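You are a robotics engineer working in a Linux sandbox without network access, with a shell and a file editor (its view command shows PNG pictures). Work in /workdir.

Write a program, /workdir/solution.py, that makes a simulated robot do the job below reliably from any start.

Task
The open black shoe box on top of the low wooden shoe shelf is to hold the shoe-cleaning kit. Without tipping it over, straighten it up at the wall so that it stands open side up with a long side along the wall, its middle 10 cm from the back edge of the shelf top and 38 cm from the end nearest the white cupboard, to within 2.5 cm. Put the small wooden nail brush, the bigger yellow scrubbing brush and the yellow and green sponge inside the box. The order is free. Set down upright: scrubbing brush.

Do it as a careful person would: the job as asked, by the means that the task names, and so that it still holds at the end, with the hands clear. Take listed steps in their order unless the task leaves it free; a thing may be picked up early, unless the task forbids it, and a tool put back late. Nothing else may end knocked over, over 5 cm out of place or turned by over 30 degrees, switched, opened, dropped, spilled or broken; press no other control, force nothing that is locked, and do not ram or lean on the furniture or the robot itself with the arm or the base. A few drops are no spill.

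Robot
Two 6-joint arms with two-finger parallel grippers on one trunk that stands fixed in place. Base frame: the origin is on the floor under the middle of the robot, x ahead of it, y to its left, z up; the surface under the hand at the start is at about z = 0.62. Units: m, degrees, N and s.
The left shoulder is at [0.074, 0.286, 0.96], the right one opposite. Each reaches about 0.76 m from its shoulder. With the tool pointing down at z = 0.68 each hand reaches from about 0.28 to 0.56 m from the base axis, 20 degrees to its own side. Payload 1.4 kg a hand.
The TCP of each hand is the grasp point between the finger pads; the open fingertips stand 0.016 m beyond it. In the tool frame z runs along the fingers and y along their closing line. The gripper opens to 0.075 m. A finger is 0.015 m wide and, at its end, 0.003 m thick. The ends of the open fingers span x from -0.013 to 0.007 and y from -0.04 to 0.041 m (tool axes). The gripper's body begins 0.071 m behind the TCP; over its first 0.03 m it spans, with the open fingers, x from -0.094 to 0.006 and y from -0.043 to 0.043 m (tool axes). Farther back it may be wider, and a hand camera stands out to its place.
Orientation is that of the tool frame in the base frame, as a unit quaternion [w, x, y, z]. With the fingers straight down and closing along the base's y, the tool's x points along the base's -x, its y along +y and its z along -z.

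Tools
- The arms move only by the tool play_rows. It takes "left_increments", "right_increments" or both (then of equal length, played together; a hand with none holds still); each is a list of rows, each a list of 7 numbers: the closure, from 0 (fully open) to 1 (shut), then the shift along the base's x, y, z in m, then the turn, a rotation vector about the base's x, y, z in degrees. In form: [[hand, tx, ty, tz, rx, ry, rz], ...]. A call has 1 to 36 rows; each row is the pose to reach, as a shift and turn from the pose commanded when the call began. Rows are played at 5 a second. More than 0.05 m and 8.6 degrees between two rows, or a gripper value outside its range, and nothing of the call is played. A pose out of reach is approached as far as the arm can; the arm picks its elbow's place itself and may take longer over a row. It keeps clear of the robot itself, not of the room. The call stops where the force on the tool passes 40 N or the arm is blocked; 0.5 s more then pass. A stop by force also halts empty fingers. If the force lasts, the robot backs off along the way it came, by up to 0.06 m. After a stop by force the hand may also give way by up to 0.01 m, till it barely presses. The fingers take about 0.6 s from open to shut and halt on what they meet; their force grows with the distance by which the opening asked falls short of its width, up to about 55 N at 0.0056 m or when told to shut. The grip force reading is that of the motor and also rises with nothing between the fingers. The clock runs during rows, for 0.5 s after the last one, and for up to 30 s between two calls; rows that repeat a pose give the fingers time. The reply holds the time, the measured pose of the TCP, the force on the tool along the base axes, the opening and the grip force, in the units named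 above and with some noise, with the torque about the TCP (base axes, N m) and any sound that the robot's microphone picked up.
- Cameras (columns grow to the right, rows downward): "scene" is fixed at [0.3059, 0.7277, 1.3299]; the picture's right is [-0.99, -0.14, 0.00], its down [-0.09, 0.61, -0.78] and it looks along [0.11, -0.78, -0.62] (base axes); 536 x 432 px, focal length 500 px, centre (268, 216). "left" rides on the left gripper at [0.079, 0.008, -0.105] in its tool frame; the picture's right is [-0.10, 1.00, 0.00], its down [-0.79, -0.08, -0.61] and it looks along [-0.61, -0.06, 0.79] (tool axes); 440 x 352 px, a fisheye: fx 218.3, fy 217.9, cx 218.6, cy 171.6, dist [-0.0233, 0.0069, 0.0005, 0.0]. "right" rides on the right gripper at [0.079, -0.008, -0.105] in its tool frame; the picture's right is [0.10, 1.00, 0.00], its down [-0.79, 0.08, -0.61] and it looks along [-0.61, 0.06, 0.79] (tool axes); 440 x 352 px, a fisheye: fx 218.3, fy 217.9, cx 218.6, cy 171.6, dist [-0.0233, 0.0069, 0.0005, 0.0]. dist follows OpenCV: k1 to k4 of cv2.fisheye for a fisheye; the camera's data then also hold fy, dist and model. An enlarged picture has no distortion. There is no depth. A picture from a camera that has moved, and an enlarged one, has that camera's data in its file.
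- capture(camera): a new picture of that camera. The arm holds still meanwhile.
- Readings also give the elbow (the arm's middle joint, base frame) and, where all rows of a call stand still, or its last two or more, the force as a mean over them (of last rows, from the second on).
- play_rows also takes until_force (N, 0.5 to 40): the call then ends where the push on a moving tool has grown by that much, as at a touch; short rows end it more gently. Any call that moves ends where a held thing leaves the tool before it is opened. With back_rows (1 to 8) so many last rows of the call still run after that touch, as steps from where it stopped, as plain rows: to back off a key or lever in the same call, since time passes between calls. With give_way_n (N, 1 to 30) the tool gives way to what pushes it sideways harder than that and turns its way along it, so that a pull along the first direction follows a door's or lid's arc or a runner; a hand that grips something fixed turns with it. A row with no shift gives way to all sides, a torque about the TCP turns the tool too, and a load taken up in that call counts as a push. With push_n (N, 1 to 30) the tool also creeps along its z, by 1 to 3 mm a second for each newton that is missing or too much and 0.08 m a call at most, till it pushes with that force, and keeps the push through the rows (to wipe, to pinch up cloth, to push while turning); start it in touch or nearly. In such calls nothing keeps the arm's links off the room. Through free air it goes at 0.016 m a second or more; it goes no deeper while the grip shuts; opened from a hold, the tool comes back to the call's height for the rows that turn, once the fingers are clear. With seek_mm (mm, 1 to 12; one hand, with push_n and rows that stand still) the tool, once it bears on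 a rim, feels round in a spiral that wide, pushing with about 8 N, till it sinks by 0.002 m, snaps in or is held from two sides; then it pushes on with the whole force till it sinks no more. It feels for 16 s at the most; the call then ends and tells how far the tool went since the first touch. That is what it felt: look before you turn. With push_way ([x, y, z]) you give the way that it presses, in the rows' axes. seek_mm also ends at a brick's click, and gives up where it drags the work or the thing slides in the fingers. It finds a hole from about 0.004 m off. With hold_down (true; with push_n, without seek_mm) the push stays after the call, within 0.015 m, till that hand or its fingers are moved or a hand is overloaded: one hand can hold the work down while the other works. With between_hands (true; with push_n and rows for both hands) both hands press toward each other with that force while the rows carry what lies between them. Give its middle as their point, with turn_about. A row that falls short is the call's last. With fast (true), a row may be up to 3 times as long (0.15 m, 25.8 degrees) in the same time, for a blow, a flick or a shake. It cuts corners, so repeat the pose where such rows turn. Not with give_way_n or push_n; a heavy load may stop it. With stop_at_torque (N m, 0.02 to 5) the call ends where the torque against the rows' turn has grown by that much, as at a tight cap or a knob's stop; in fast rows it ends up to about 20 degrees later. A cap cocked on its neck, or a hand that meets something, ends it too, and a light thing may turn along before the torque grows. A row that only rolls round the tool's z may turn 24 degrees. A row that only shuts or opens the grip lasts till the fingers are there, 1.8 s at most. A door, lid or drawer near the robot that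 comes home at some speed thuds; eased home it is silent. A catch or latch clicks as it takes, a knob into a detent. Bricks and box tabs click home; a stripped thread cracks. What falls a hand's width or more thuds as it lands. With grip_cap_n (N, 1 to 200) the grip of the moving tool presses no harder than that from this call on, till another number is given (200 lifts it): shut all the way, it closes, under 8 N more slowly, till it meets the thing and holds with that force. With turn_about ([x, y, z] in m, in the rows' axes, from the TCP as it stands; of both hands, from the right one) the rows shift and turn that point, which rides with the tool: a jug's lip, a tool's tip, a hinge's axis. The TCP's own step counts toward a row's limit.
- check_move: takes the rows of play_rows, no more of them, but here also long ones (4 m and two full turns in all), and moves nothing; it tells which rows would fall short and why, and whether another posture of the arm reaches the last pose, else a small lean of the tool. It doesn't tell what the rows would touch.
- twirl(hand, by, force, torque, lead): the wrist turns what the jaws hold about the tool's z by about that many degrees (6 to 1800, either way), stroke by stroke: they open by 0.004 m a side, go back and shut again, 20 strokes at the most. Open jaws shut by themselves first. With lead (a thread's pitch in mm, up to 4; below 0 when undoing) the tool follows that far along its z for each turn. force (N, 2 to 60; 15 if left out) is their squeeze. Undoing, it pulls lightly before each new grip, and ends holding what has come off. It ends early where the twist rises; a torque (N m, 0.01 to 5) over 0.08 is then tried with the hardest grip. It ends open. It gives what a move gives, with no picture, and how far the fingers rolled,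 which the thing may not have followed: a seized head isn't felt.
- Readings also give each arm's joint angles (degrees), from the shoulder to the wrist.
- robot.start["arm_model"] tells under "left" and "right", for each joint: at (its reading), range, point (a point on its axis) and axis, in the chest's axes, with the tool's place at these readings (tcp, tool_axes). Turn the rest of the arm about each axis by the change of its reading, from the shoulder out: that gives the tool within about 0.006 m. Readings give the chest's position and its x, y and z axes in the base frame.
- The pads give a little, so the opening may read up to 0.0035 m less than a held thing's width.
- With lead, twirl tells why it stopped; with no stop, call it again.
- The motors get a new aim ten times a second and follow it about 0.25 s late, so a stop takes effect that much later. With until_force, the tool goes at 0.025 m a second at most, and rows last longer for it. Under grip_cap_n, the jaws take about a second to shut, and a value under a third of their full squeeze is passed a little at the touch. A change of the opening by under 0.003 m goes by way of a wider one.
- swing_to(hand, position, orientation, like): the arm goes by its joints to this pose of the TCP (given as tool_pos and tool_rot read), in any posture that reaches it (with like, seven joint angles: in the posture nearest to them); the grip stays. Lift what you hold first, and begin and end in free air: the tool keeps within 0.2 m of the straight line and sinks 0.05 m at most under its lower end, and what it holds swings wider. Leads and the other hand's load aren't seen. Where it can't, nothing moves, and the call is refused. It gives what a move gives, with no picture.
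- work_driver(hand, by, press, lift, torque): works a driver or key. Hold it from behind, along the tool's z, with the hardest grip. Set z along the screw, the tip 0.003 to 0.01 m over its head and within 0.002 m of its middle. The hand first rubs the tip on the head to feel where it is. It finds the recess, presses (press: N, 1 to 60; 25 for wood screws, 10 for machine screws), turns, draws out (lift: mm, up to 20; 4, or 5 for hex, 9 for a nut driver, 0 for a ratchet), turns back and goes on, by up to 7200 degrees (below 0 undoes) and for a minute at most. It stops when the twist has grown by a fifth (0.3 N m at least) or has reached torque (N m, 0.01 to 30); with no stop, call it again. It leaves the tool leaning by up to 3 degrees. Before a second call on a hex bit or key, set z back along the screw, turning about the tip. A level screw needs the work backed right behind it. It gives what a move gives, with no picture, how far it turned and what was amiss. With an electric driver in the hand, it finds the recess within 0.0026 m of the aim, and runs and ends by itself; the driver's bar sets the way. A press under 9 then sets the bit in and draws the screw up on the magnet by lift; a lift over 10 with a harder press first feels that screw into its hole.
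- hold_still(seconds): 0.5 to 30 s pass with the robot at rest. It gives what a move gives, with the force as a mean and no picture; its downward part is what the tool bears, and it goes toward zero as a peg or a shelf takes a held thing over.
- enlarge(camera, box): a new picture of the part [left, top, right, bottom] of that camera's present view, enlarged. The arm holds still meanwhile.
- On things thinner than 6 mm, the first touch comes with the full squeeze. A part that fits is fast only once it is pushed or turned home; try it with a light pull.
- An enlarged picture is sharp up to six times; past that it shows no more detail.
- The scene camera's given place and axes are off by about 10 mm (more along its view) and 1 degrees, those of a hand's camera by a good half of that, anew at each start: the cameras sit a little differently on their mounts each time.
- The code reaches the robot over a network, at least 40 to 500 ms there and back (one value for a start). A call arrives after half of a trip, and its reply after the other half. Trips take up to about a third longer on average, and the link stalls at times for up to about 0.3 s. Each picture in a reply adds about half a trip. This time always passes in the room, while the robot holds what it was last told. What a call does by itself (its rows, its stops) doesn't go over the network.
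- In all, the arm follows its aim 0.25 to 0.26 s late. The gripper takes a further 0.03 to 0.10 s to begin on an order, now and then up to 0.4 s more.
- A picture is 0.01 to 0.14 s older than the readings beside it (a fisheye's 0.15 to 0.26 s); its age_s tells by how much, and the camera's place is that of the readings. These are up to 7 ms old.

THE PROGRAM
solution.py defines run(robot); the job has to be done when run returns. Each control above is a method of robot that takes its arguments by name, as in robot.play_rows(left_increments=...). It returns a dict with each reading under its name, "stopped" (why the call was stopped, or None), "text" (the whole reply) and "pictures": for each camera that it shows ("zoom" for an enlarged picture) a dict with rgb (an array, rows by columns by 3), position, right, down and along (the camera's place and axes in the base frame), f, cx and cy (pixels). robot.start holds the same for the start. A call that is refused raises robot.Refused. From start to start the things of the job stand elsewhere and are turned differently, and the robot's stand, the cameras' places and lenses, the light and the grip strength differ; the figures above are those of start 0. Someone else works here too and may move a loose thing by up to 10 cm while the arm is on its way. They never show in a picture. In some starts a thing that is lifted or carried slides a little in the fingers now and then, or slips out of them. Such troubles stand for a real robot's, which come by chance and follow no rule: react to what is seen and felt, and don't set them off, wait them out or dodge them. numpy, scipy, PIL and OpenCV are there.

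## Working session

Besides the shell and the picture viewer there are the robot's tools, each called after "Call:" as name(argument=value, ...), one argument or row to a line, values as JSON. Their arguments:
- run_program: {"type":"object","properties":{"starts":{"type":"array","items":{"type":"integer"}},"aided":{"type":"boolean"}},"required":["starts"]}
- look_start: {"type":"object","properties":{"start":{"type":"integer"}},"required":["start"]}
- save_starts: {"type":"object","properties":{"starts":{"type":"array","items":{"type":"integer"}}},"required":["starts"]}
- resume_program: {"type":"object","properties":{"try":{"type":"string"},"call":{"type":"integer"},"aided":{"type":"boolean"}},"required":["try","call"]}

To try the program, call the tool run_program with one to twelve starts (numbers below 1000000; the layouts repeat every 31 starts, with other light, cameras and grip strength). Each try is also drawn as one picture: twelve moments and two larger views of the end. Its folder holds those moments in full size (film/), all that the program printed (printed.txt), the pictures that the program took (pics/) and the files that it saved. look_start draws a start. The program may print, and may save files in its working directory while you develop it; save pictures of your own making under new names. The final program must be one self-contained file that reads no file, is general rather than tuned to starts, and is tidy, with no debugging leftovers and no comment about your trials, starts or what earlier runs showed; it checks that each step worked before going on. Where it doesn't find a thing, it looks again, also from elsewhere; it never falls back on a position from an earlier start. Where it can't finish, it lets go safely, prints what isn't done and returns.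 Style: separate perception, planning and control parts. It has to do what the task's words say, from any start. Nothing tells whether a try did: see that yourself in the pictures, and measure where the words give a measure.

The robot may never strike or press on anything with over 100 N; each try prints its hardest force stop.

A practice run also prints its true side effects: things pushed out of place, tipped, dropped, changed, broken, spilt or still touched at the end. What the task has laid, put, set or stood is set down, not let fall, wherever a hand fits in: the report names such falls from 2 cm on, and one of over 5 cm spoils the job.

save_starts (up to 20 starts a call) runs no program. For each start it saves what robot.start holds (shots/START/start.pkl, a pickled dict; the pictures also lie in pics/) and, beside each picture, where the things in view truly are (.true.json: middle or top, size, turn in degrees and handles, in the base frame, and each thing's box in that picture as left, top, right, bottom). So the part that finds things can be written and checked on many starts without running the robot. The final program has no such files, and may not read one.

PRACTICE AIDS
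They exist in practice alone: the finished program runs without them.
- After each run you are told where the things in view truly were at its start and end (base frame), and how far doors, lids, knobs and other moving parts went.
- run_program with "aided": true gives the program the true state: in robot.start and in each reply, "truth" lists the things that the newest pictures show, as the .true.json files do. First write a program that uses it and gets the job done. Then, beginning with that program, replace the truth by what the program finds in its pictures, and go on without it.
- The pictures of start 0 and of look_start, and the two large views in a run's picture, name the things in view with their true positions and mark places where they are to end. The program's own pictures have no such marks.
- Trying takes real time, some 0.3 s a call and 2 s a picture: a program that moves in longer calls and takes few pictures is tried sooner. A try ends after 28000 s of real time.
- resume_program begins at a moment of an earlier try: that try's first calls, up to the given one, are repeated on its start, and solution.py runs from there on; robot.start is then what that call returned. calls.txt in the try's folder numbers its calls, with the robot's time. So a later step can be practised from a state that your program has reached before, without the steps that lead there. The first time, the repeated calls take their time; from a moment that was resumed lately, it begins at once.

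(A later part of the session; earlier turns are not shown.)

View /workdir/view/m1.png

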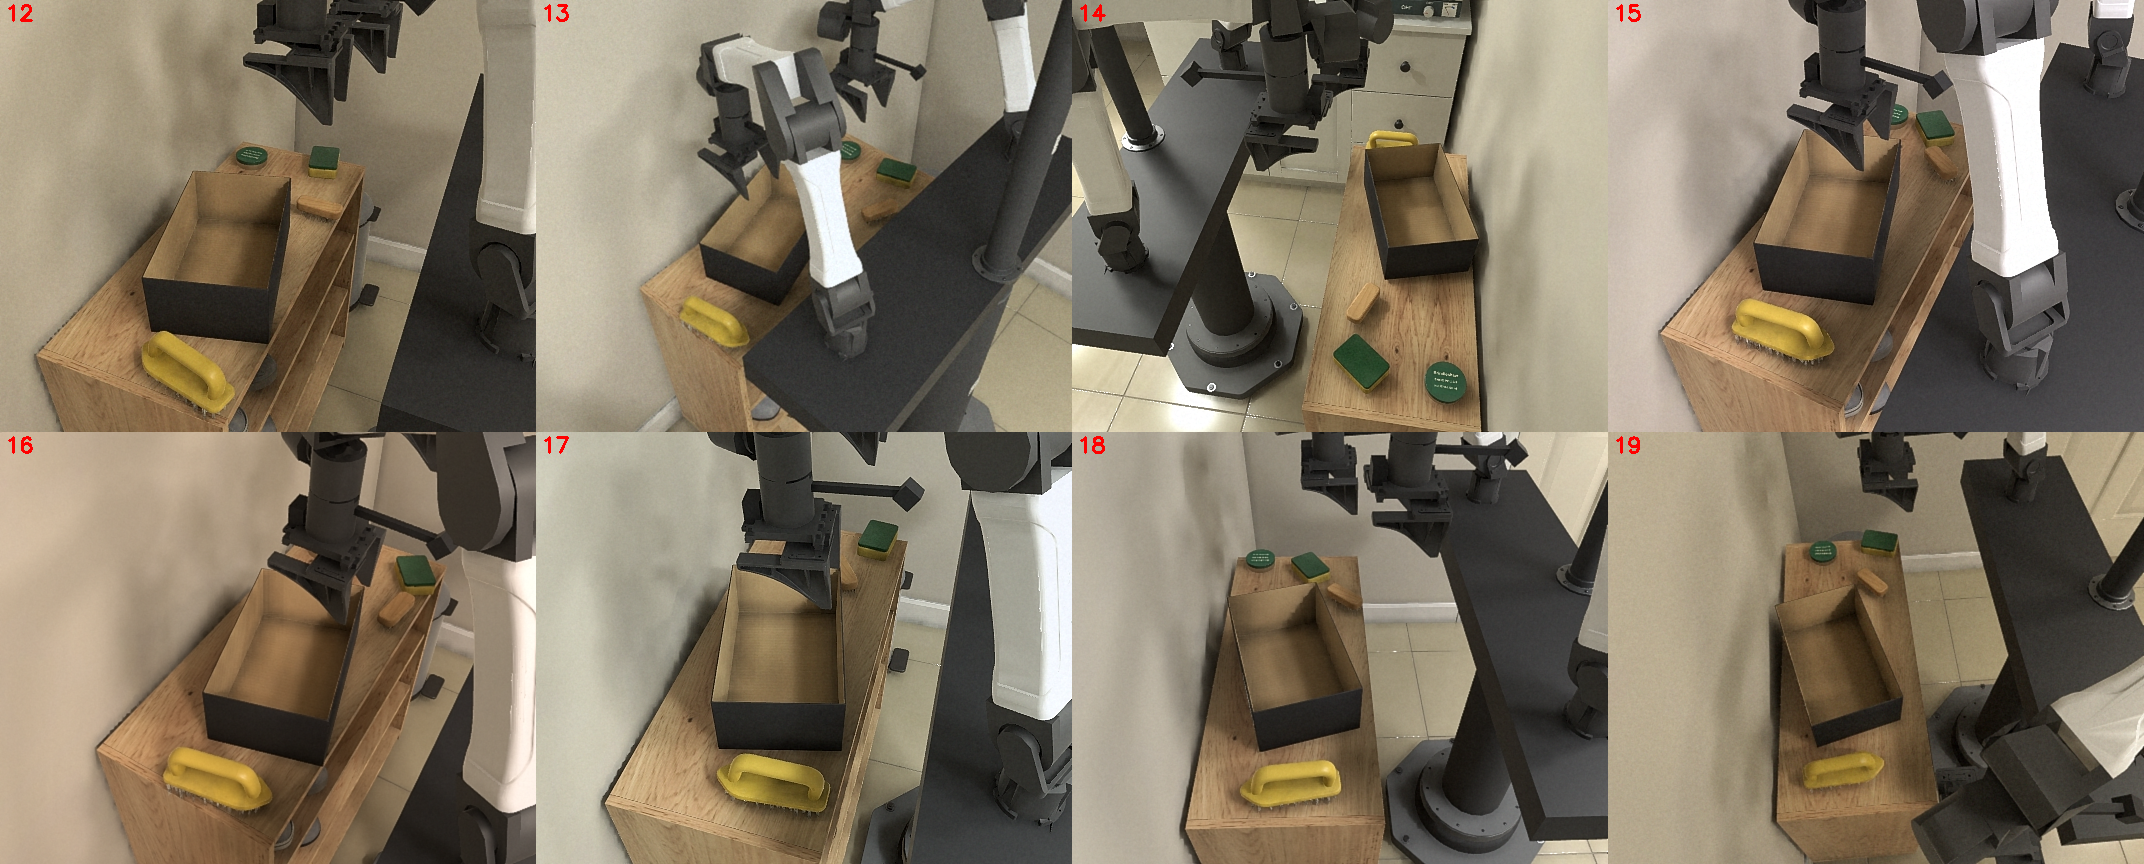

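View /workdir/view/m2.png

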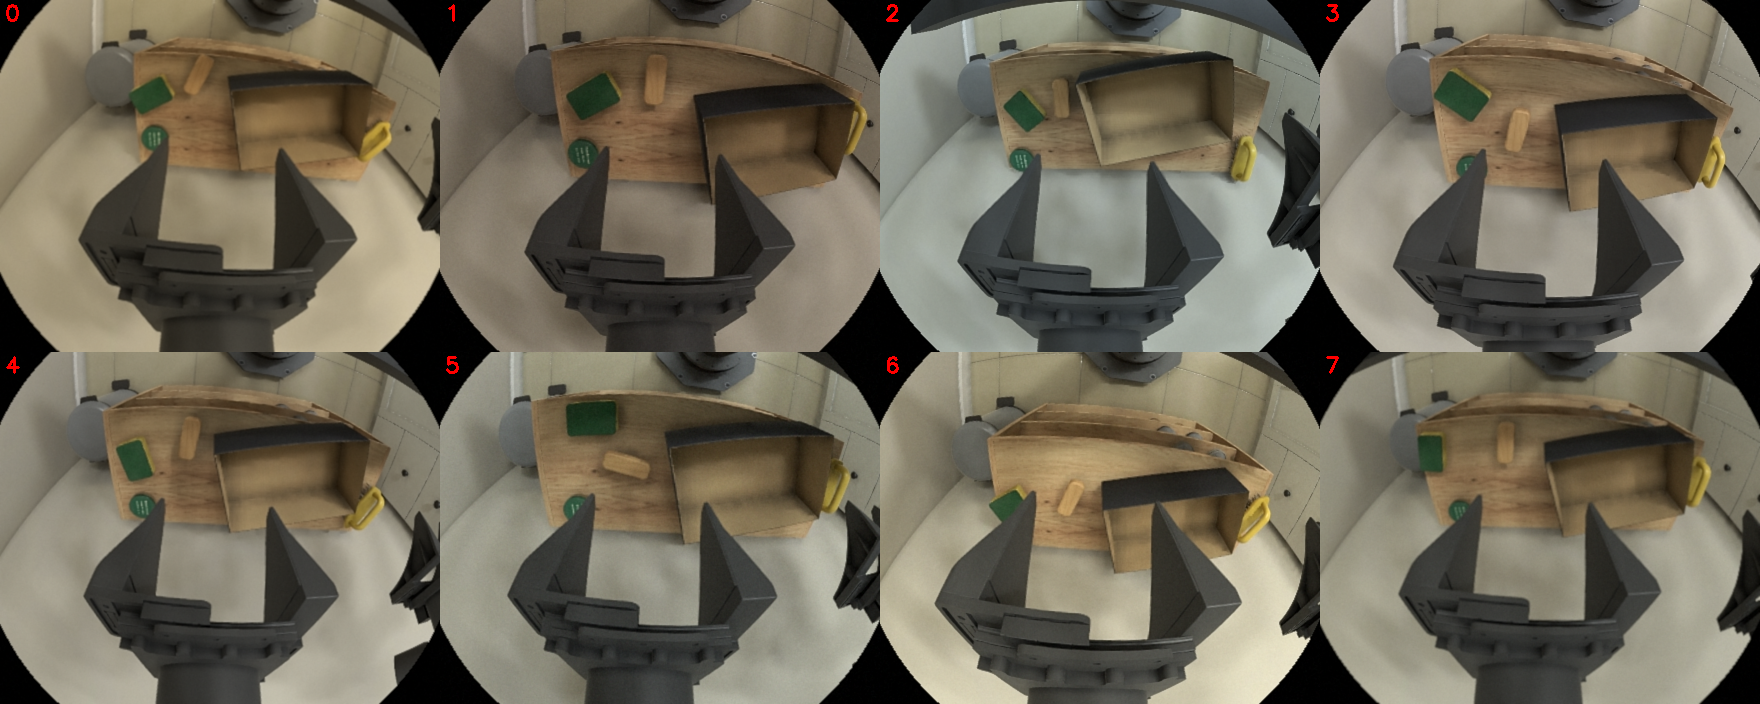

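View /workdir/view/m.png

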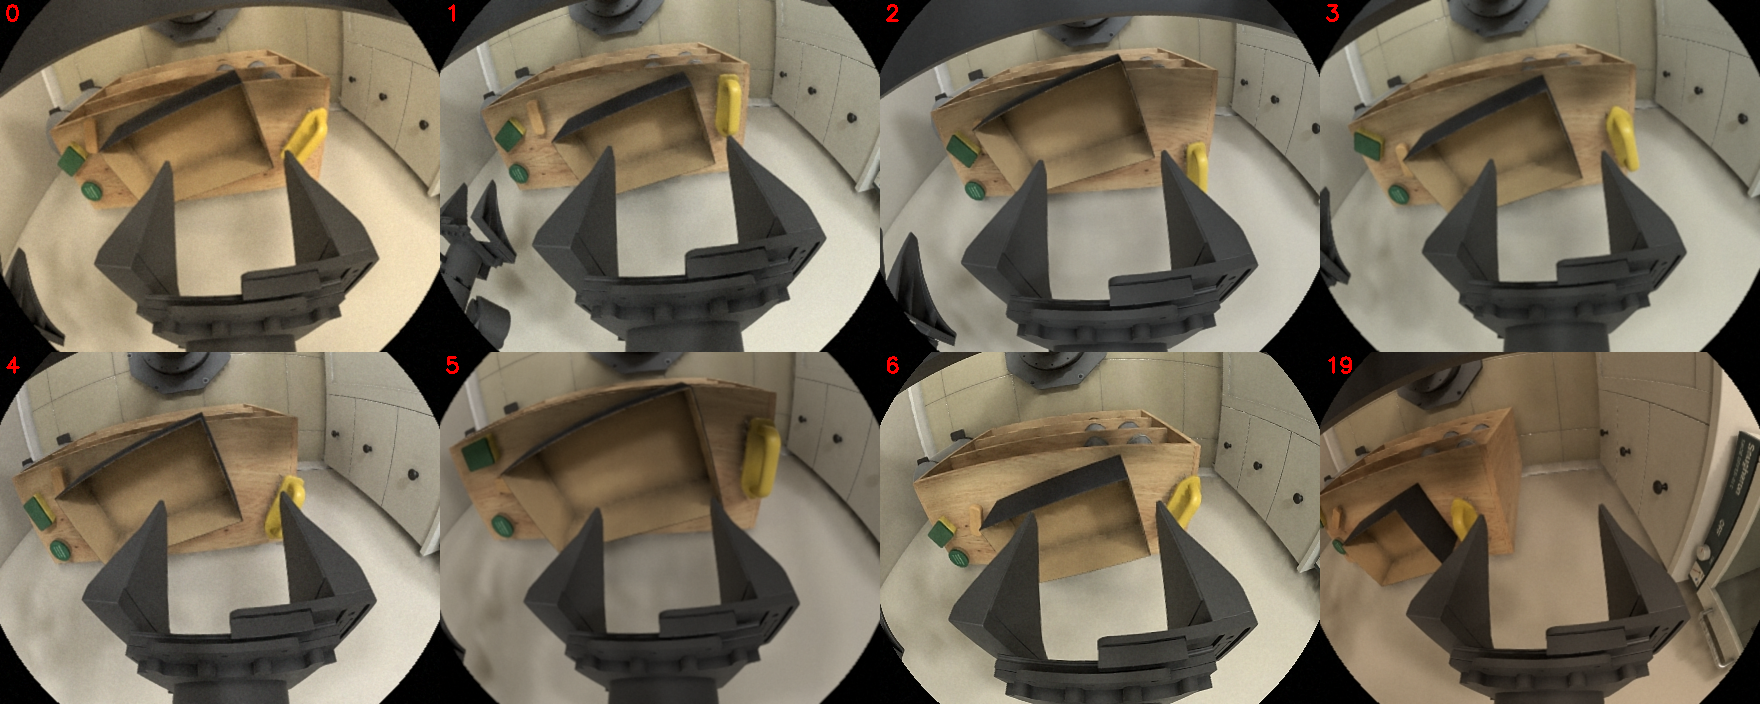

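```bash
cd /workdir && cat > dev/common.py <<'E'
import json,pickle,numpy as np,cv2
from scipy.spatial.transform import Rotation as Rot
def load(s):
    d=pickle.load(open(f'/workdir/shots/{s}/start.pkl','rb'))
    th={}
    for c in ['scene','left','right']:
        for t in json.load(open(f'/workdir/shots/{s}/pics/000_{c}.true.json'))['things']:
            if t['name']=='shoe box' and 'top' in t: continue
            th[t['name']]=t
    if s==14: th['shoe shelf top']={'top':[0.525,-0.05,0.62]}
    return d,th
def proj(p,X):
    R=np.array([p['right'],p['down'],p['along']]); c=(np.asarray(X,float)-p['position'])@R.T
    if p.get('model')=='fisheye':
        r=np.hypot(c[...,0],c[...,1]); th=np.arctan2(r,c[...,2]); k=p['dist']
        td=th*(1+k[0]*th**2+k[1]*th**4+k[2]*th**6+k[3]*th**8); s=td/np.maximum(r,1e-9)
        return np.stack([p['f']*c[...,0]*s+p['cx'],p['fy']*c[...,1]*s+p['cy']],-1)
    return np.stack([p['f']*c[...,0]/c[...,2]+p['cx'],p['f']*c[...,1]/c[...,2]+p['cy']],-1)
def rect(c,size,yaw,z):
    a=np.radians(yaw);u=np.array([np.cos(a),np.sin(a)]);v=np.array([-u[1],u[0]])
    return np.array([[*(np.array(c[:2])+i*size[0]/2*u+j*size[1]/2*v),z] for i,j in [(1,1),(-1,1),(-1,-1),(1,-1)]])
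def drawseg(im,p,A,B,S,col):
    P=proj(p,np.linspace(A,B,20)); cv2.polylines(im,[np.round(((P+0.5)*S-0.5)*16).astype(np.int32)],False,col,1,cv2.LINE_AA,4)
def drawrect(im,p,Q,S,col):
    for i in range(4): drawseg(im,p,Q[i],Q[(i+1)%4],S,col)
E
cat > dev/ov.py <<'E'
from common import *
import sys
rows=[]
for s in map(int,sys.argv[1:]):
    d,th=load(s); row=[]
    for c in ['scene','left','right']:
        p=d['pictures'][c];S=1.5
        im=cv2.resize(p['rgb'],None,fx=S,fy=S,interpolation=cv2.INTER_CUBIC)
        b=th['shoe box']; drawrect(im,p,rect(b['centre'],b['size'],b['yaw'],0.736),S,(255,0,0))
        drawrect(im,p,rect(th['shoe shelf top']['top'],[0.75,0.32],90,0.62),S,(0,0,255))
        if c!='scene':
            R=Rot.from_quat(d[c+'_tool_rot'],scalar_first=True).as_matrix();t=np.array(d[c+'_tool_pos'])
            for y in(-0.0375,0.0375):
                drawseg(im,p,t+R@[0.007,y,0.016],t+R@[-0.013,y,0.016],S,(0,255,0)); drawseg(im,p,t+R@[0.007,y,0.016],t+R@[0.006,y,-0.071],S,(0,255,0))
            print(s,c,np.round(R.T@(p['position']-t),4),np.round(R.T@p['along'],3),np.round(R.T@p['right'],3),p['f'],p['cx'],p['cy'],p['dist'])
        else: im=im[120:]
        row.append(im)
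    rows.append(np.hstack(row))
cv2.imwrite('/workdir/view/m.png',np.vstack(rows)[...,::-1])
E
cd dev && python3 ov.py 1 6 12
```

```text
1 left [ 0.0797  0.0078 -0.1056] [-0.609 -0.06   0.791] [-0.097  0.995  0.001] 218.3 218.6 171.6 [-0.0233  0.0069  0.0005  0.    ]
1 right [ 0.0798 -0.0077 -0.1052] [-0.61   0.062  0.79 ] [ 0.098  0.995 -0.002] 218.3 218.6 171.6 [-0.0233  0.0069  0.0005  0.    ]
6 left [ 0.0788  0.0078 -0.1056] [-0.61 -0.06  0.79] [-0.098  0.995  0.   ] 218.3 218.6 171.6 [-0.0233  0.0069  0.0005  0.    ]
6 right [ 0.0784 -0.008  -0.105 ] [-0.61   0.058  0.79 ] [0.097 0.995 0.001] 218.3 218.6 171.6 [-0.0233  0.0069  0.0005  0.    ]
12 left [ 0.0791  0.008  -0.1054] [-0.61  -0.057  0.79 ] [-0.096  0.995 -0.001] 218.3 218.6 171.6 [-0.0233  0.0069  0.0005  0.    ]
12 right [ 0.0785 -0.0075 -0.1052] [-0.609  0.063  0.791] [ 0.099  0.995 -0.004] 218.3 218.6 171.6 [-0.0233  0.0069  0.0005  0.    ]
```

View /workdir/view/m.png

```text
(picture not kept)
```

```bash
cd /workdir && cat > solution.py <<'E'
import numpy as np, pickle, time, os
from scipy.spatial.transform import Rotation as Rot
DOWN=Rot.from_quat([0,0,1,0],scalar_first=True)
def ori(yaw,tilt=0,roll=0):
    return Rot.from_euler('z',yaw,degrees=True)*Rot.from_euler('x',roll,degrees=True)*Rot.from_euler('y',-tilt,degrees=True)*DOWN
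def run(robot):
    log=[('start',robot.start)]
    print(os.getcwd(), os.listdir('.'), os.cpu_count())
    cmd={h:(np.array(robot.start[h+'_tool_pos']),Rot.from_quat(robot.start[h+'_tool_rot'],scalar_first=True)) for h in('left','right')}
    def go(g=0,**t):
        n=1
        for h,(p,R) in t.items():
            n=max(n,np.linalg.norm(np.array(p)-cmd[h][0])/0.03,np.degrees((R*cmd[h][1].inv()).magnitude())/7)
        n=int(np.ceil(n)); kw={}
        for h,(p,R) in t.items():
            d=np.array(p)-cmd[h][0]; r=(R*cmd[h][1].inv()).as_rotvec(degrees=True)
            kw[h+'_increments']=[[g,*(d*s),*(r*s)] for s in list(np.arange(1,n+1)/n)+[1,1]]
            cmd[h]=(np.array(p),R)
        o=robot.play_rows(**kw)
        for h in t:
            R=Rot.from_quat(o[h+'_tool_rot'],scalar_first=True)
            print(h,cmd[h][0],'err',np.round(1000*(o[h+'_tool_pos']-cmd[h][0]),1),np.round((R*cmd[h][1].inv()).as_rotvec(degrees=True),1),o[h+'_force'],o[h+'_joint angles'],o['stopped'],list(o['pictures']))
        return o
    def cap(c):
        o=robot.capture(camera=c); log.append((c,o)); return o
    P=[((0.36,0.20,0.95),0,0),((0.36,0.28,0.85),0,0),((0.42,0.28,0.80),0,10),((0.42,0.28,0.80),45,0),((0.42,0.28,0.80),-45,0),((0.42,0.28,0.80),-85,0),((0.42,0.14,0.83),-30,10),((0.50,0.14,0.83),0,20),((0.34,0.14,0.83),0,0)]
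    for i,(p,yaw,tilt) in enumerate(P):
        o=go(left=((p[0],p[1]-0.05,p[2]),ori(yaw,tilt)),right=((p[0],-p[1]-0.05,p[2]),ori(-yaw,tilt)))
        if i==0: print(o['text'],list(o))
        a=cap('left');cap('right')
        if i==0: print(a['text'],list(a))
        if i in(2,5): cap('scene')
        if i==1:
            for h in('left','right'):
                o=robot.enlarge(camera=h,box=[110,10,330,186]); log.append(('zoom',o))
            print(o['text'],{k:(v if k!='rgb' else v.shape) for k,v in o['pictures']['zoom'].items()})
    print(robot.check_move(left_increments=[[0,0.1,0,0,0,0,0],[0,0.3,0,0,0,0,0]]))
    for g in (0.5,1):
        o=go(g,**cmd); print(o['left_grip_width'],o['left_grip_force']); cap('left');cap('right')
    pickle.dump(log,open('log.pkl','wb'))
E
```

```text
(no output)
```

Call:
run_program(
  starts=[3],
  aided=true,
)

```text
start 3: the program ran to its end; ended at 27 s after 38 calls; force stops 0; side effects: none; picture: runs/002_start3/film.png
truly, at the start (base frame, m): shoe box middle [0.457, -0.001, 0.678], turned 105.0 degrees; shoe shelf top top [0.475, -0.05, 0.62], turned -90.0 degrees; nail brush middle [0.457, -0.244, 0.637], turned -10.0 degrees; shoe box top [0.457, -0.001, 0.624], turned 105.0 degrees; scrubbing brush middle [0.479, 0.286, 0.662], turned -163.0 degrees; sponge middle [0.387, -0.353, 0.636]; neutral polish lid middle [0.57, -0.347, 0.639], turned 0.0 degrees; neutral shoe polish tin middle [0.57, -0.347, 0.63], turned 0.0 degrees
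truly, at the end (base frame, m): shoe box middle [0.457, -0.001, 0.678], turned 105.0 degrees; shoe shelf top top [0.475, -0.05, 0.62], turned -90.0 degrees; nail brush middle [0.457, -0.244, 0.637], turned -10.0 degrees; shoe box top [0.457, -0.001, 0.624], turned 105.0 degrees; scrubbing brush middle [0.479, 0.286, 0.662], turned -163.0 degrees; sponge middle [0.387, -0.353, 0.636]; neutral polish lid middle [0.57, -0.347, 0.639], turned 0.0 degrees; neutral shoe polish tin middle [0.57, -0.347, 0.63], turned 0.0 degrees; flat trainer middle [0.469, 0.095, 0.478], turned -177.0 degrees; flat trainer middle [0.469, 0.22, 0.478], turned 178.0 degrees
90.3, 32.3] None []
right [ 0.34 -0.19  0.83] err [ 2.  -0.9 -2.3] [-0.2  0.   0.3] [3.6, 0.1, -0.7] [18.6, 24.5, 0.0, 110.9, 44.8, 90.2, 18.4] None []
{'stopped': None, 'text': 'left hand would fall short: row 2 (row 2: joint 4 at its end (1 is at the shoulder); short by 0.142 m and 0.0 degrees; no clear posture reaches the last pose from here)', 'left hand would fall short': 'row 2 (row 2: joint 4 at its end (1 is at the shoulder); short by 0.142 m and 0.0 degrees; no clear posture reaches the last pose from here)', 'truth': [{'name': 'shoe box', 'centre': [0.457, -0.001, 0.678], 'size': [0.311, 0.191, 0.116], 'yaw': 105.0, 'tilt': 0, 'foot_top_z': [0.62, 0.736]}, {'name': 'shoe shelf top', 'top': [0.475, -0.05, 0.62], 'size': [0.74, 0.31], 'yaw': -90.0}, {'name': 'nail brush', 'centre': [0.457, -0.244, 0.637], 'size': [0.095, 0.036, 0.034], 'yaw': -10.0, 'tilt': 0, 'foot_top_z': [0.62, 0.654]}, {'name': 'shoe box', 'top': [0.457, -0.001, 0.624], 'size': [0.304, 0.184], 'yaw': 105.0}, {'name': 'scrubbing brush', 'centre': [0.479, 0.286, 0.662], 'size': [0.163, 0.063, 0.084], 'yaw': -163.0, 'tilt': 0, 'foot_top_z': [0.62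, 0.704], 'handles': [[0.488, 0.289, 0.695]]}, {'name': 'sponge', 'centre': [0.387, -0.353, 0.636], 'corners': [[0.39, -0.299, 0.637], [0.336, -0.371, 0.649], [0.384, -0.407, 0.623], [0.438, -0.335, 0.623]], 'top_z': 0.652}, {'name': 'neutral polish lid', 'centre': [0.57, -0.347, 0.639], 'size': [0.078, 0.076, 0.009], 'yaw': 0.0, 'tilt': 0, 'foot_top_z': [0.634, 0.643]}, {'name': 'neutral shoe polish tin', 'centre': [0.57, -0.347, 0.63], 'size': [0.072, 0.072, 0.02], 'yaw': 0.0, 'tilt': 0, 'foot_top_z': [0.62, 0.64]}, {'name': 'flat trainer', 'centre': [0.469, 0.095, 0.478], 'size': [0.275, 0.096, 0.1], 'yaw': -177.0, 'tilt': 0, 'foot_top_z': [0.429, 0.528]}, {'name': 'flat trainer', 'centre': [0.469, 0.22, 0.478], 'size': [0.275, 0.096, 0.1], 'yaw': 178.0, 'tilt': 0, 'foot_top_z': [0.429, 0.528]}], 'pictures': {}}
left [0.34 0.09 0.83] err [ 0.7  3.5 -3.3] [0.6 0.2 0.2] [2.7, -1.0, -1.0] [32.6, 32.7, 0.0, 98.3, 49.5, 90.3, 32.8] None []
right [ 0.34 -0.19  0.83] err [ 1.9 -0.2 -2.1] [-0.2  0.  -0.2] [2.7, -0.1, -1.8] [18.7, 24.5, 0.0, 110.9, 44.8, 90.2, 18.8] None []
0.038 0.1
left [0.34 0.09 0.83] err [ 0.3  3.9 -3.2] [0.6 0.3 0.2] [1.6, -1.4, -1.7] [32.6, 32.7, 0.0, 98.3, 49.6, 90.3, 32.8] None []
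right [ 0.34 -0.19  0.83] err [ 1.7  0.4 -2. ] [-0.2  0.   0. ] [3.5, 0.1, -0.8] [18.8, 24.5, 0.0, 110.9, 44.8, 90.2, 18.9] None []
0.0 44.3
```

```bash
cd /workdir && ls runs/002_start3 runs/002_start3/* | head -70 && cut -c1-330 runs/002_start3/printed.txt | head -100; head -5 runs/002_start3/calls.txt | cut -c1-200
```

```text
runs/002_start3/calls.txt
runs/002_start3/film.png
runs/002_start3/log.pkl
runs/002_start3/printed.txt
runs/002_start3/solution.py

runs/002_start3:
calls.txt
film
film.png
log.pkl
pics
printed.txt
solution.py

runs/002_start3/film:
00_0s.png
01_6s.png
02_6s.png
03_6s.png
04_13s.png
05_13s.png
06_16s.png
07_16s.png
08_21s.png
09_27s.png
10_27s.png
11_27s.png

runs/002_start3/pics:
000_left.json
000_left.png
000_right.json
000_right.png
000_scene.json
000_scene.png
002_left.json
002_left.png
003_right.json
003_right.png
005_left.json
005_left.png
006_right.json
006_right.png
007_zoom.json
007_zoom.png
008_zoom.json
008_zoom.png
011_left.json
011_left.png
012_right.json
012_right.png
013_scene.json
013_scene.png
015_left.json
015_left.png
016_right.json
016_right.png
019_left.json
019_left.png
020_right.json
020_right.png
022_left.json
022_left.png
023_right.json
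023_right.png
024_scene.json
024_scene.png
026_left.json
026_left.png
/workdir/runs/002_start3 ['.link', 'solution.py', 'printed.txt', 'pics'] 2
left [0.36 0.15 0.95] err [-1.2  0.2  1.2] [ 0.2 -0.3  0. ] [-2.8, 1.8, -0.8] [23.8, 22.5, 0.0, 84.1, 73.2, 90.4, 23.8] None []
right [ 0.36 -0.25  0.95] err [-1.2  0.9  0.3] [ 0.2 -0.2 -0.2] [-3.9, 0.0, -0.4] [8.3, 16.2, 0.0, 92.7, 70.7, 89.8, 8.5] None []
time_s: 1.6
left_tool_pos: [0.3588, 0.1502, 0.9512]
left_tool_rot: [0.003, 0.0, 1.0, 0.002]
left_force: [-2.8, 1.8, -0.8]
left_mean force: [-5.3, 2.09, -2.06]
left_wrist_torque: [0.0, -0.04, -0.02]
left_grip_width: 0.0749
left_grip_force: 0.1
left_joint angles: [23.8, 22.5, 0.0, 84.1, 73.2, 90.4, 23.8]
left_elbow: [0.1709, 0.251, 1.204]
right_tool_pos: [0.3588, -0.2491, 0.9503]
right_tool_rot: [0.002, 0.002, 1.0, 0.002]
right_force: [-3.9, 0.0, -0.4]
right_mean force: [-5.71, 0.25, -1.83]
right_wrist_torque: [-0.02, -0.02, -0.06]
right_grip_width: 0.0749
right_grip_force: 0.1
right_joint angles: [8.3, 16.2, 0.0, 92.7, 70.7, 89.8, 8.5]
right_elbow: [0.1528, -0.2859, 1.213]
left joints allow a turn about the tool's z of: [150.0, -90.0]
right joints allow a turn about the tool's z of: [110.0, -130.0]
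chest position: [0.0, -0.0, 0.9599]
chest axes: [[1.0, 0.0, 0.0], [0.0, 1.0, 0.0], [0.0, 0.0, 1.0]] ['stopped', 'text', 'time_s', 'left_tool_pos', 'left_tool_rot', 'left_force', 'left_mean force', 'left_wrist_torque', 'left_grip_width', 'left_grip_force', 'left_joint angles', 'left_elbow', 'right_tool_pos', 'right_tool_rot', 'right_force', 'right_mean force', 'rig
taken ['stopped', 'text', 'taken', 'truth', 'pictures']
left [0.36 0.23 0.85] err [3.3 0.9 4.1] [ 0.3 -1.   0.2] [0.0, -0.7, 1.5] [11.5, 22.8, 0.0, 106.3, 50.0, 90.6, 11.7] None []
right [ 0.36 -0.33  0.85] err [ 2.3 -0.8  3.2] [-0.1 -0.5 -0.3] [0.1, -0.6, 1.1] [-5.1, 22.0, 0.0, 107.9, 49.6, 90.1, -4.8] None []
1.39 times; it has an f, cx and cy of its own {'position': array([ 0.2825, -0.3372,  0.9577]), 'right': array([-0.0924,  0.9957, -0.003 ]), 'down': array([0.7817, 0.0744, 0.6193]), 'along': array([ 0.6168,  0.0548, -0.7852]), 'f': 304.5, 'cx': 216.2, 'cy': 371.2, 'age_s': 0.221, 'rgb': (440, 440, 3)}
left [0.42 0.23 0.8 ] err [-2.4 -0.4  2.5] [-0.2  0.2 -0. ] [-4.3, -0.4, 1.0] [10.6, 31.1, 0.0, 106.2, 33.0, 91.6, 10.5] None []
right [ 0.42 -0.33  0.8 ] err [-2.6 -2.   1.1] [-0.3  0.4 -0. ] [-3.6, 0.2, 0.7] [-4.8, 30.4, 0.0, 107.7, 32.2, 89.5, -4.7] None []
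left [0.42 0.23 0.8 ] err [-0.4  0.8  1.4] [ 0.2 -0.3 -0.2] [-3.4, -0.6, -0.2] [5.7, 36.2, 0.0, 98.8, 44.7, 90.3, 50.5] None []
right [ 0.42 -0.33  0.8 ] err [0.3 1.5 1.4] [-0.2 -0.3  0.8] [-1.4, 1.1, 0.2] [-8.5, 36.8, 0.0, 97.8, 45.0, 90.1, 35.7] None []
left [0.42 0.23 0.8 ] err [-0.2  1.3 -3.2] [0.2 0.3 0.4] [3.0, 0.0, -0.7] [14.3, 39.3, 0.0, 94.8, 46.2, 90.1, -30.3] None []
right [ 0.42 -0.33  0.8 ] err [-1.4 -2.3 -3.9] [ 0.1  0.8 -0.7] [3.1, -0.5, -2.3] [-0.2, 37.2, 0.0, 98.7, 44.8, 90.0, -44.6] None []
left [0.42 0.23 0.8 ] err [-1.2  1.5 -3.4] [0.1 0.5 0.8] [3.9, -1.0, -1.4] [17.2, 35.2, 0.0, 102.1, 43.3, 90.0, -67.0] None []
right [ 0.42 -0.33  0.8 ] err [-2.3 -1.7 -4. ] [-0.   0.9 -0.5] [3.8, 0.0, -1.3] [1.9, 32.3, 0.0, 107.1, 41.6, 90.0, -82.5] None []
left [0.42 0.09 0.83] err [-1.   0.6  1.9] [-0.3 -0.1  0.1] [-1.5, 2.3, 0.1] [30.2, 37.6, 0.0, 87.7, 44.3, 89.9, 0.3] None []
right [ 0.42 -0.19  0.83] err [-5.4 -2.1 -5.6] [-0.2  1.5  0. ] [0.0, 0.3, -1.4] [17.3, 30.8, 0.0, 100.8, 40.0, 87.6, -12.5] None []
left [0.5  0.09 0.83] err [-1.1 -1.2  2.5] [-0.2 -0.  -0.7] [-5.7, 2.9, 0.2] [26.4, 45.3, 0.0, 74.9, 41.6, 98.4, 24.5] None []
right [ 0.5  -0.19  0.83] err [-4.2  1.2  1.8] [0.4 0.3 0.4] [-4.9, 0.2, 0.0] [14.6, 36.9, 0.0, 89.7, 34.2, 94.4, 13.5] None []
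left [0.34 0.09 0.83] err [ 1.1  3.7 -3.4] [ 0.5  0.2 -0.2] [4.3, -1.9, -0.3] [32.6, 32.7, 0.0, 98.3, 49.4, 90.3, 32.3] None []
right [ 0.34 -0.19  0.83] err [ 2.  -0.9 -2.3] [-0.2  0.   0.3] [3.6, 0.1, -0.7] [18.6, 24.5, 0.0, 110.9, 44.8, 90.2, 18.4] None []
{'stopped': None, 'text': 'left hand would fall short: row 2 (row 2: joint 4 at its end (1 is at the shoulder); short by 0.142 m and 0.0 degrees; no clear posture reaches the last pose from here)', 'left hand would fall short': 'row 2 (row 2: joint 4 at its end (1 is at the shoulder); short by 0.142 m and 0.0 degrees; no clear p
left [0.34 0.09 0.83] err [ 0.7  3.5 -3.3] [0.6 0.2 0.2] [2.7, -1.0, -1.0] [32.6, 32.7, 0.0, 98.3, 49.5, 90.3, 32.8] None []
right [ 0.34 -0.19  0.83] err [ 1.9 -0.2 -2.1] [-0.2  0.  -0.2] [2.7, -0.1, -1.8] [18.7, 24.5, 0.0, 110.9, 44.8, 90.2, 18.8] None []
0.038 0.1
left [0.34 0.09 0.83] err [ 0.3  3.9 -3.2] [0.6 0.3 0.2] [1.6, -1.4, -1.7] [32.6, 32.7, 0.0, 98.3, 49.6, 90.3, 32.8] None []
right [ 0.34 -0.19  0.83] err [ 1.7  0.4 -2. ] [-0.2  0.   0. ] [3.5, 0.1, -0.8] [18.8, 24.5, 0.0, 110.9, 44.8, 90.2, 18.9] None []
0.0 44.3
1 1.6 s play_rows
2 1.7 s capture
3 1.8 s capture
4 3.9 s play_rows
5 4.0 s capture
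```

```bash
cd /workdir && python3 -c "
import pickle,numpy as np,cv2
L=pickle.load(open('runs/002_start3/log.pkl','rb'))
l=[o['pictures'][c]['rgb'] for c,o in L if c=='left'];r=[o['pictures'][c]['rgb'] for c,o in L if c=='right'];z=[o['pictures'][c]['rgb'][44:-44] for c,o in L if c=='zoom']
ims=[l[1],l[2],l[5],z[0],r[1],r[2],r[5],z[1],r[3],r[7],r[9],l[10]]
cv2.imwrite('view/m.png',np.vstack([np.hstack(ims[i:i+4]) for i in range(0,12,4)])[...,::-1])
"
```

```text
(no output)
```

View /workdir/view/m.png

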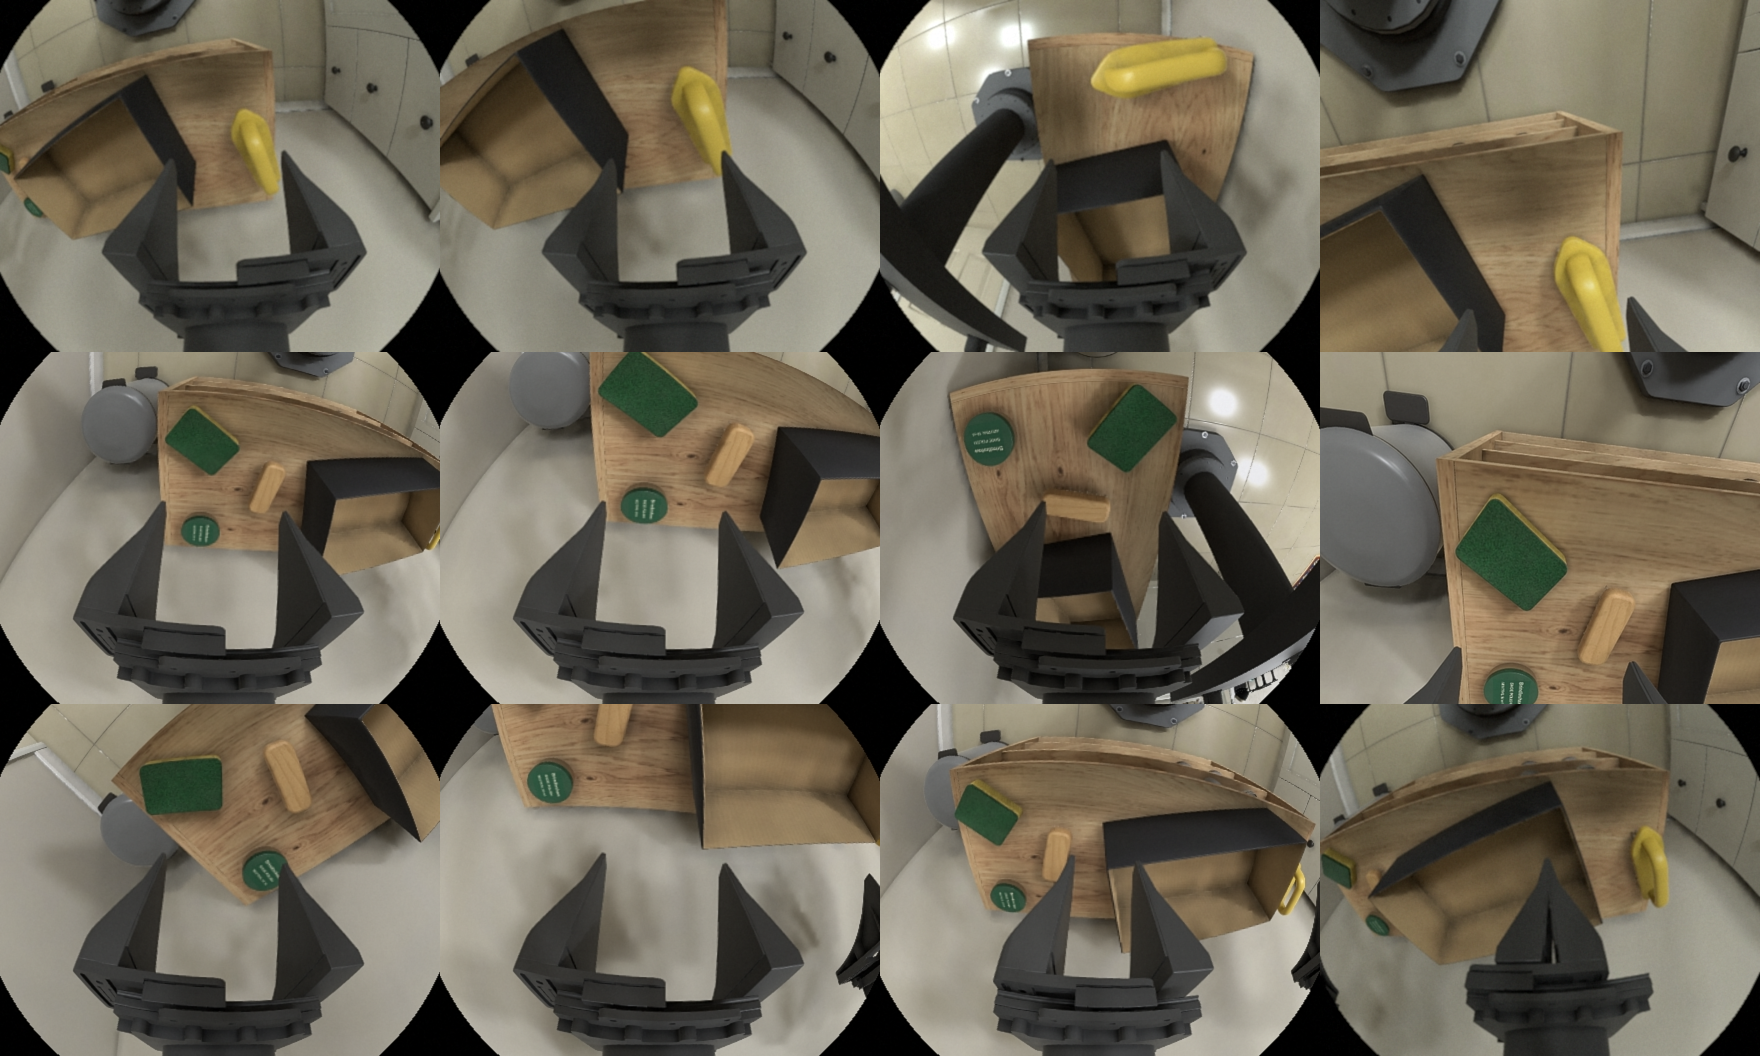

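```bash
cd /workdir/dev && cat > feat.py <<'E'
from common import *
rows=[]
for s,c in [(0,'left'),(1,'right'),(5,'left'),(19,'left'),(12,'left'),(2,'right')]:
    d,th=load(s); im=d['pictures'][c]['rgb'].astype(np.float32)
    im=cv2.GaussianBlur(im,(0,0),0.8)
    w=np.median(im[215:245,195:255].reshape(-1,3),0); n=im/w
    F=n[...,0]-n[...,2]; W=(n[...,0]-n[...,2])/(n[...,0]+n[...,2]+0.15); A=(n[...,0]-n[...,1])/(n[...,0]+n[...,1]+0.15)
    cm=lambda x,a,b: cv2.applyColorMap(np.clip((x-a)/(b-a)*255,0,255).astype(np.uint8),cv2.COLORMAP_TURBO)[...,::-1]
    rows.append(np.hstack([np.clip(n*170,0,255).astype(np.uint8),cm(W,-0.2,0.6),cm(A,-0.1,0.2)])[:235])
cv2.imwrite('/workdir/view/m.png',np.vstack(rows)[...,::-1])
E
python3 feat.py
```

```text
(no output)
```

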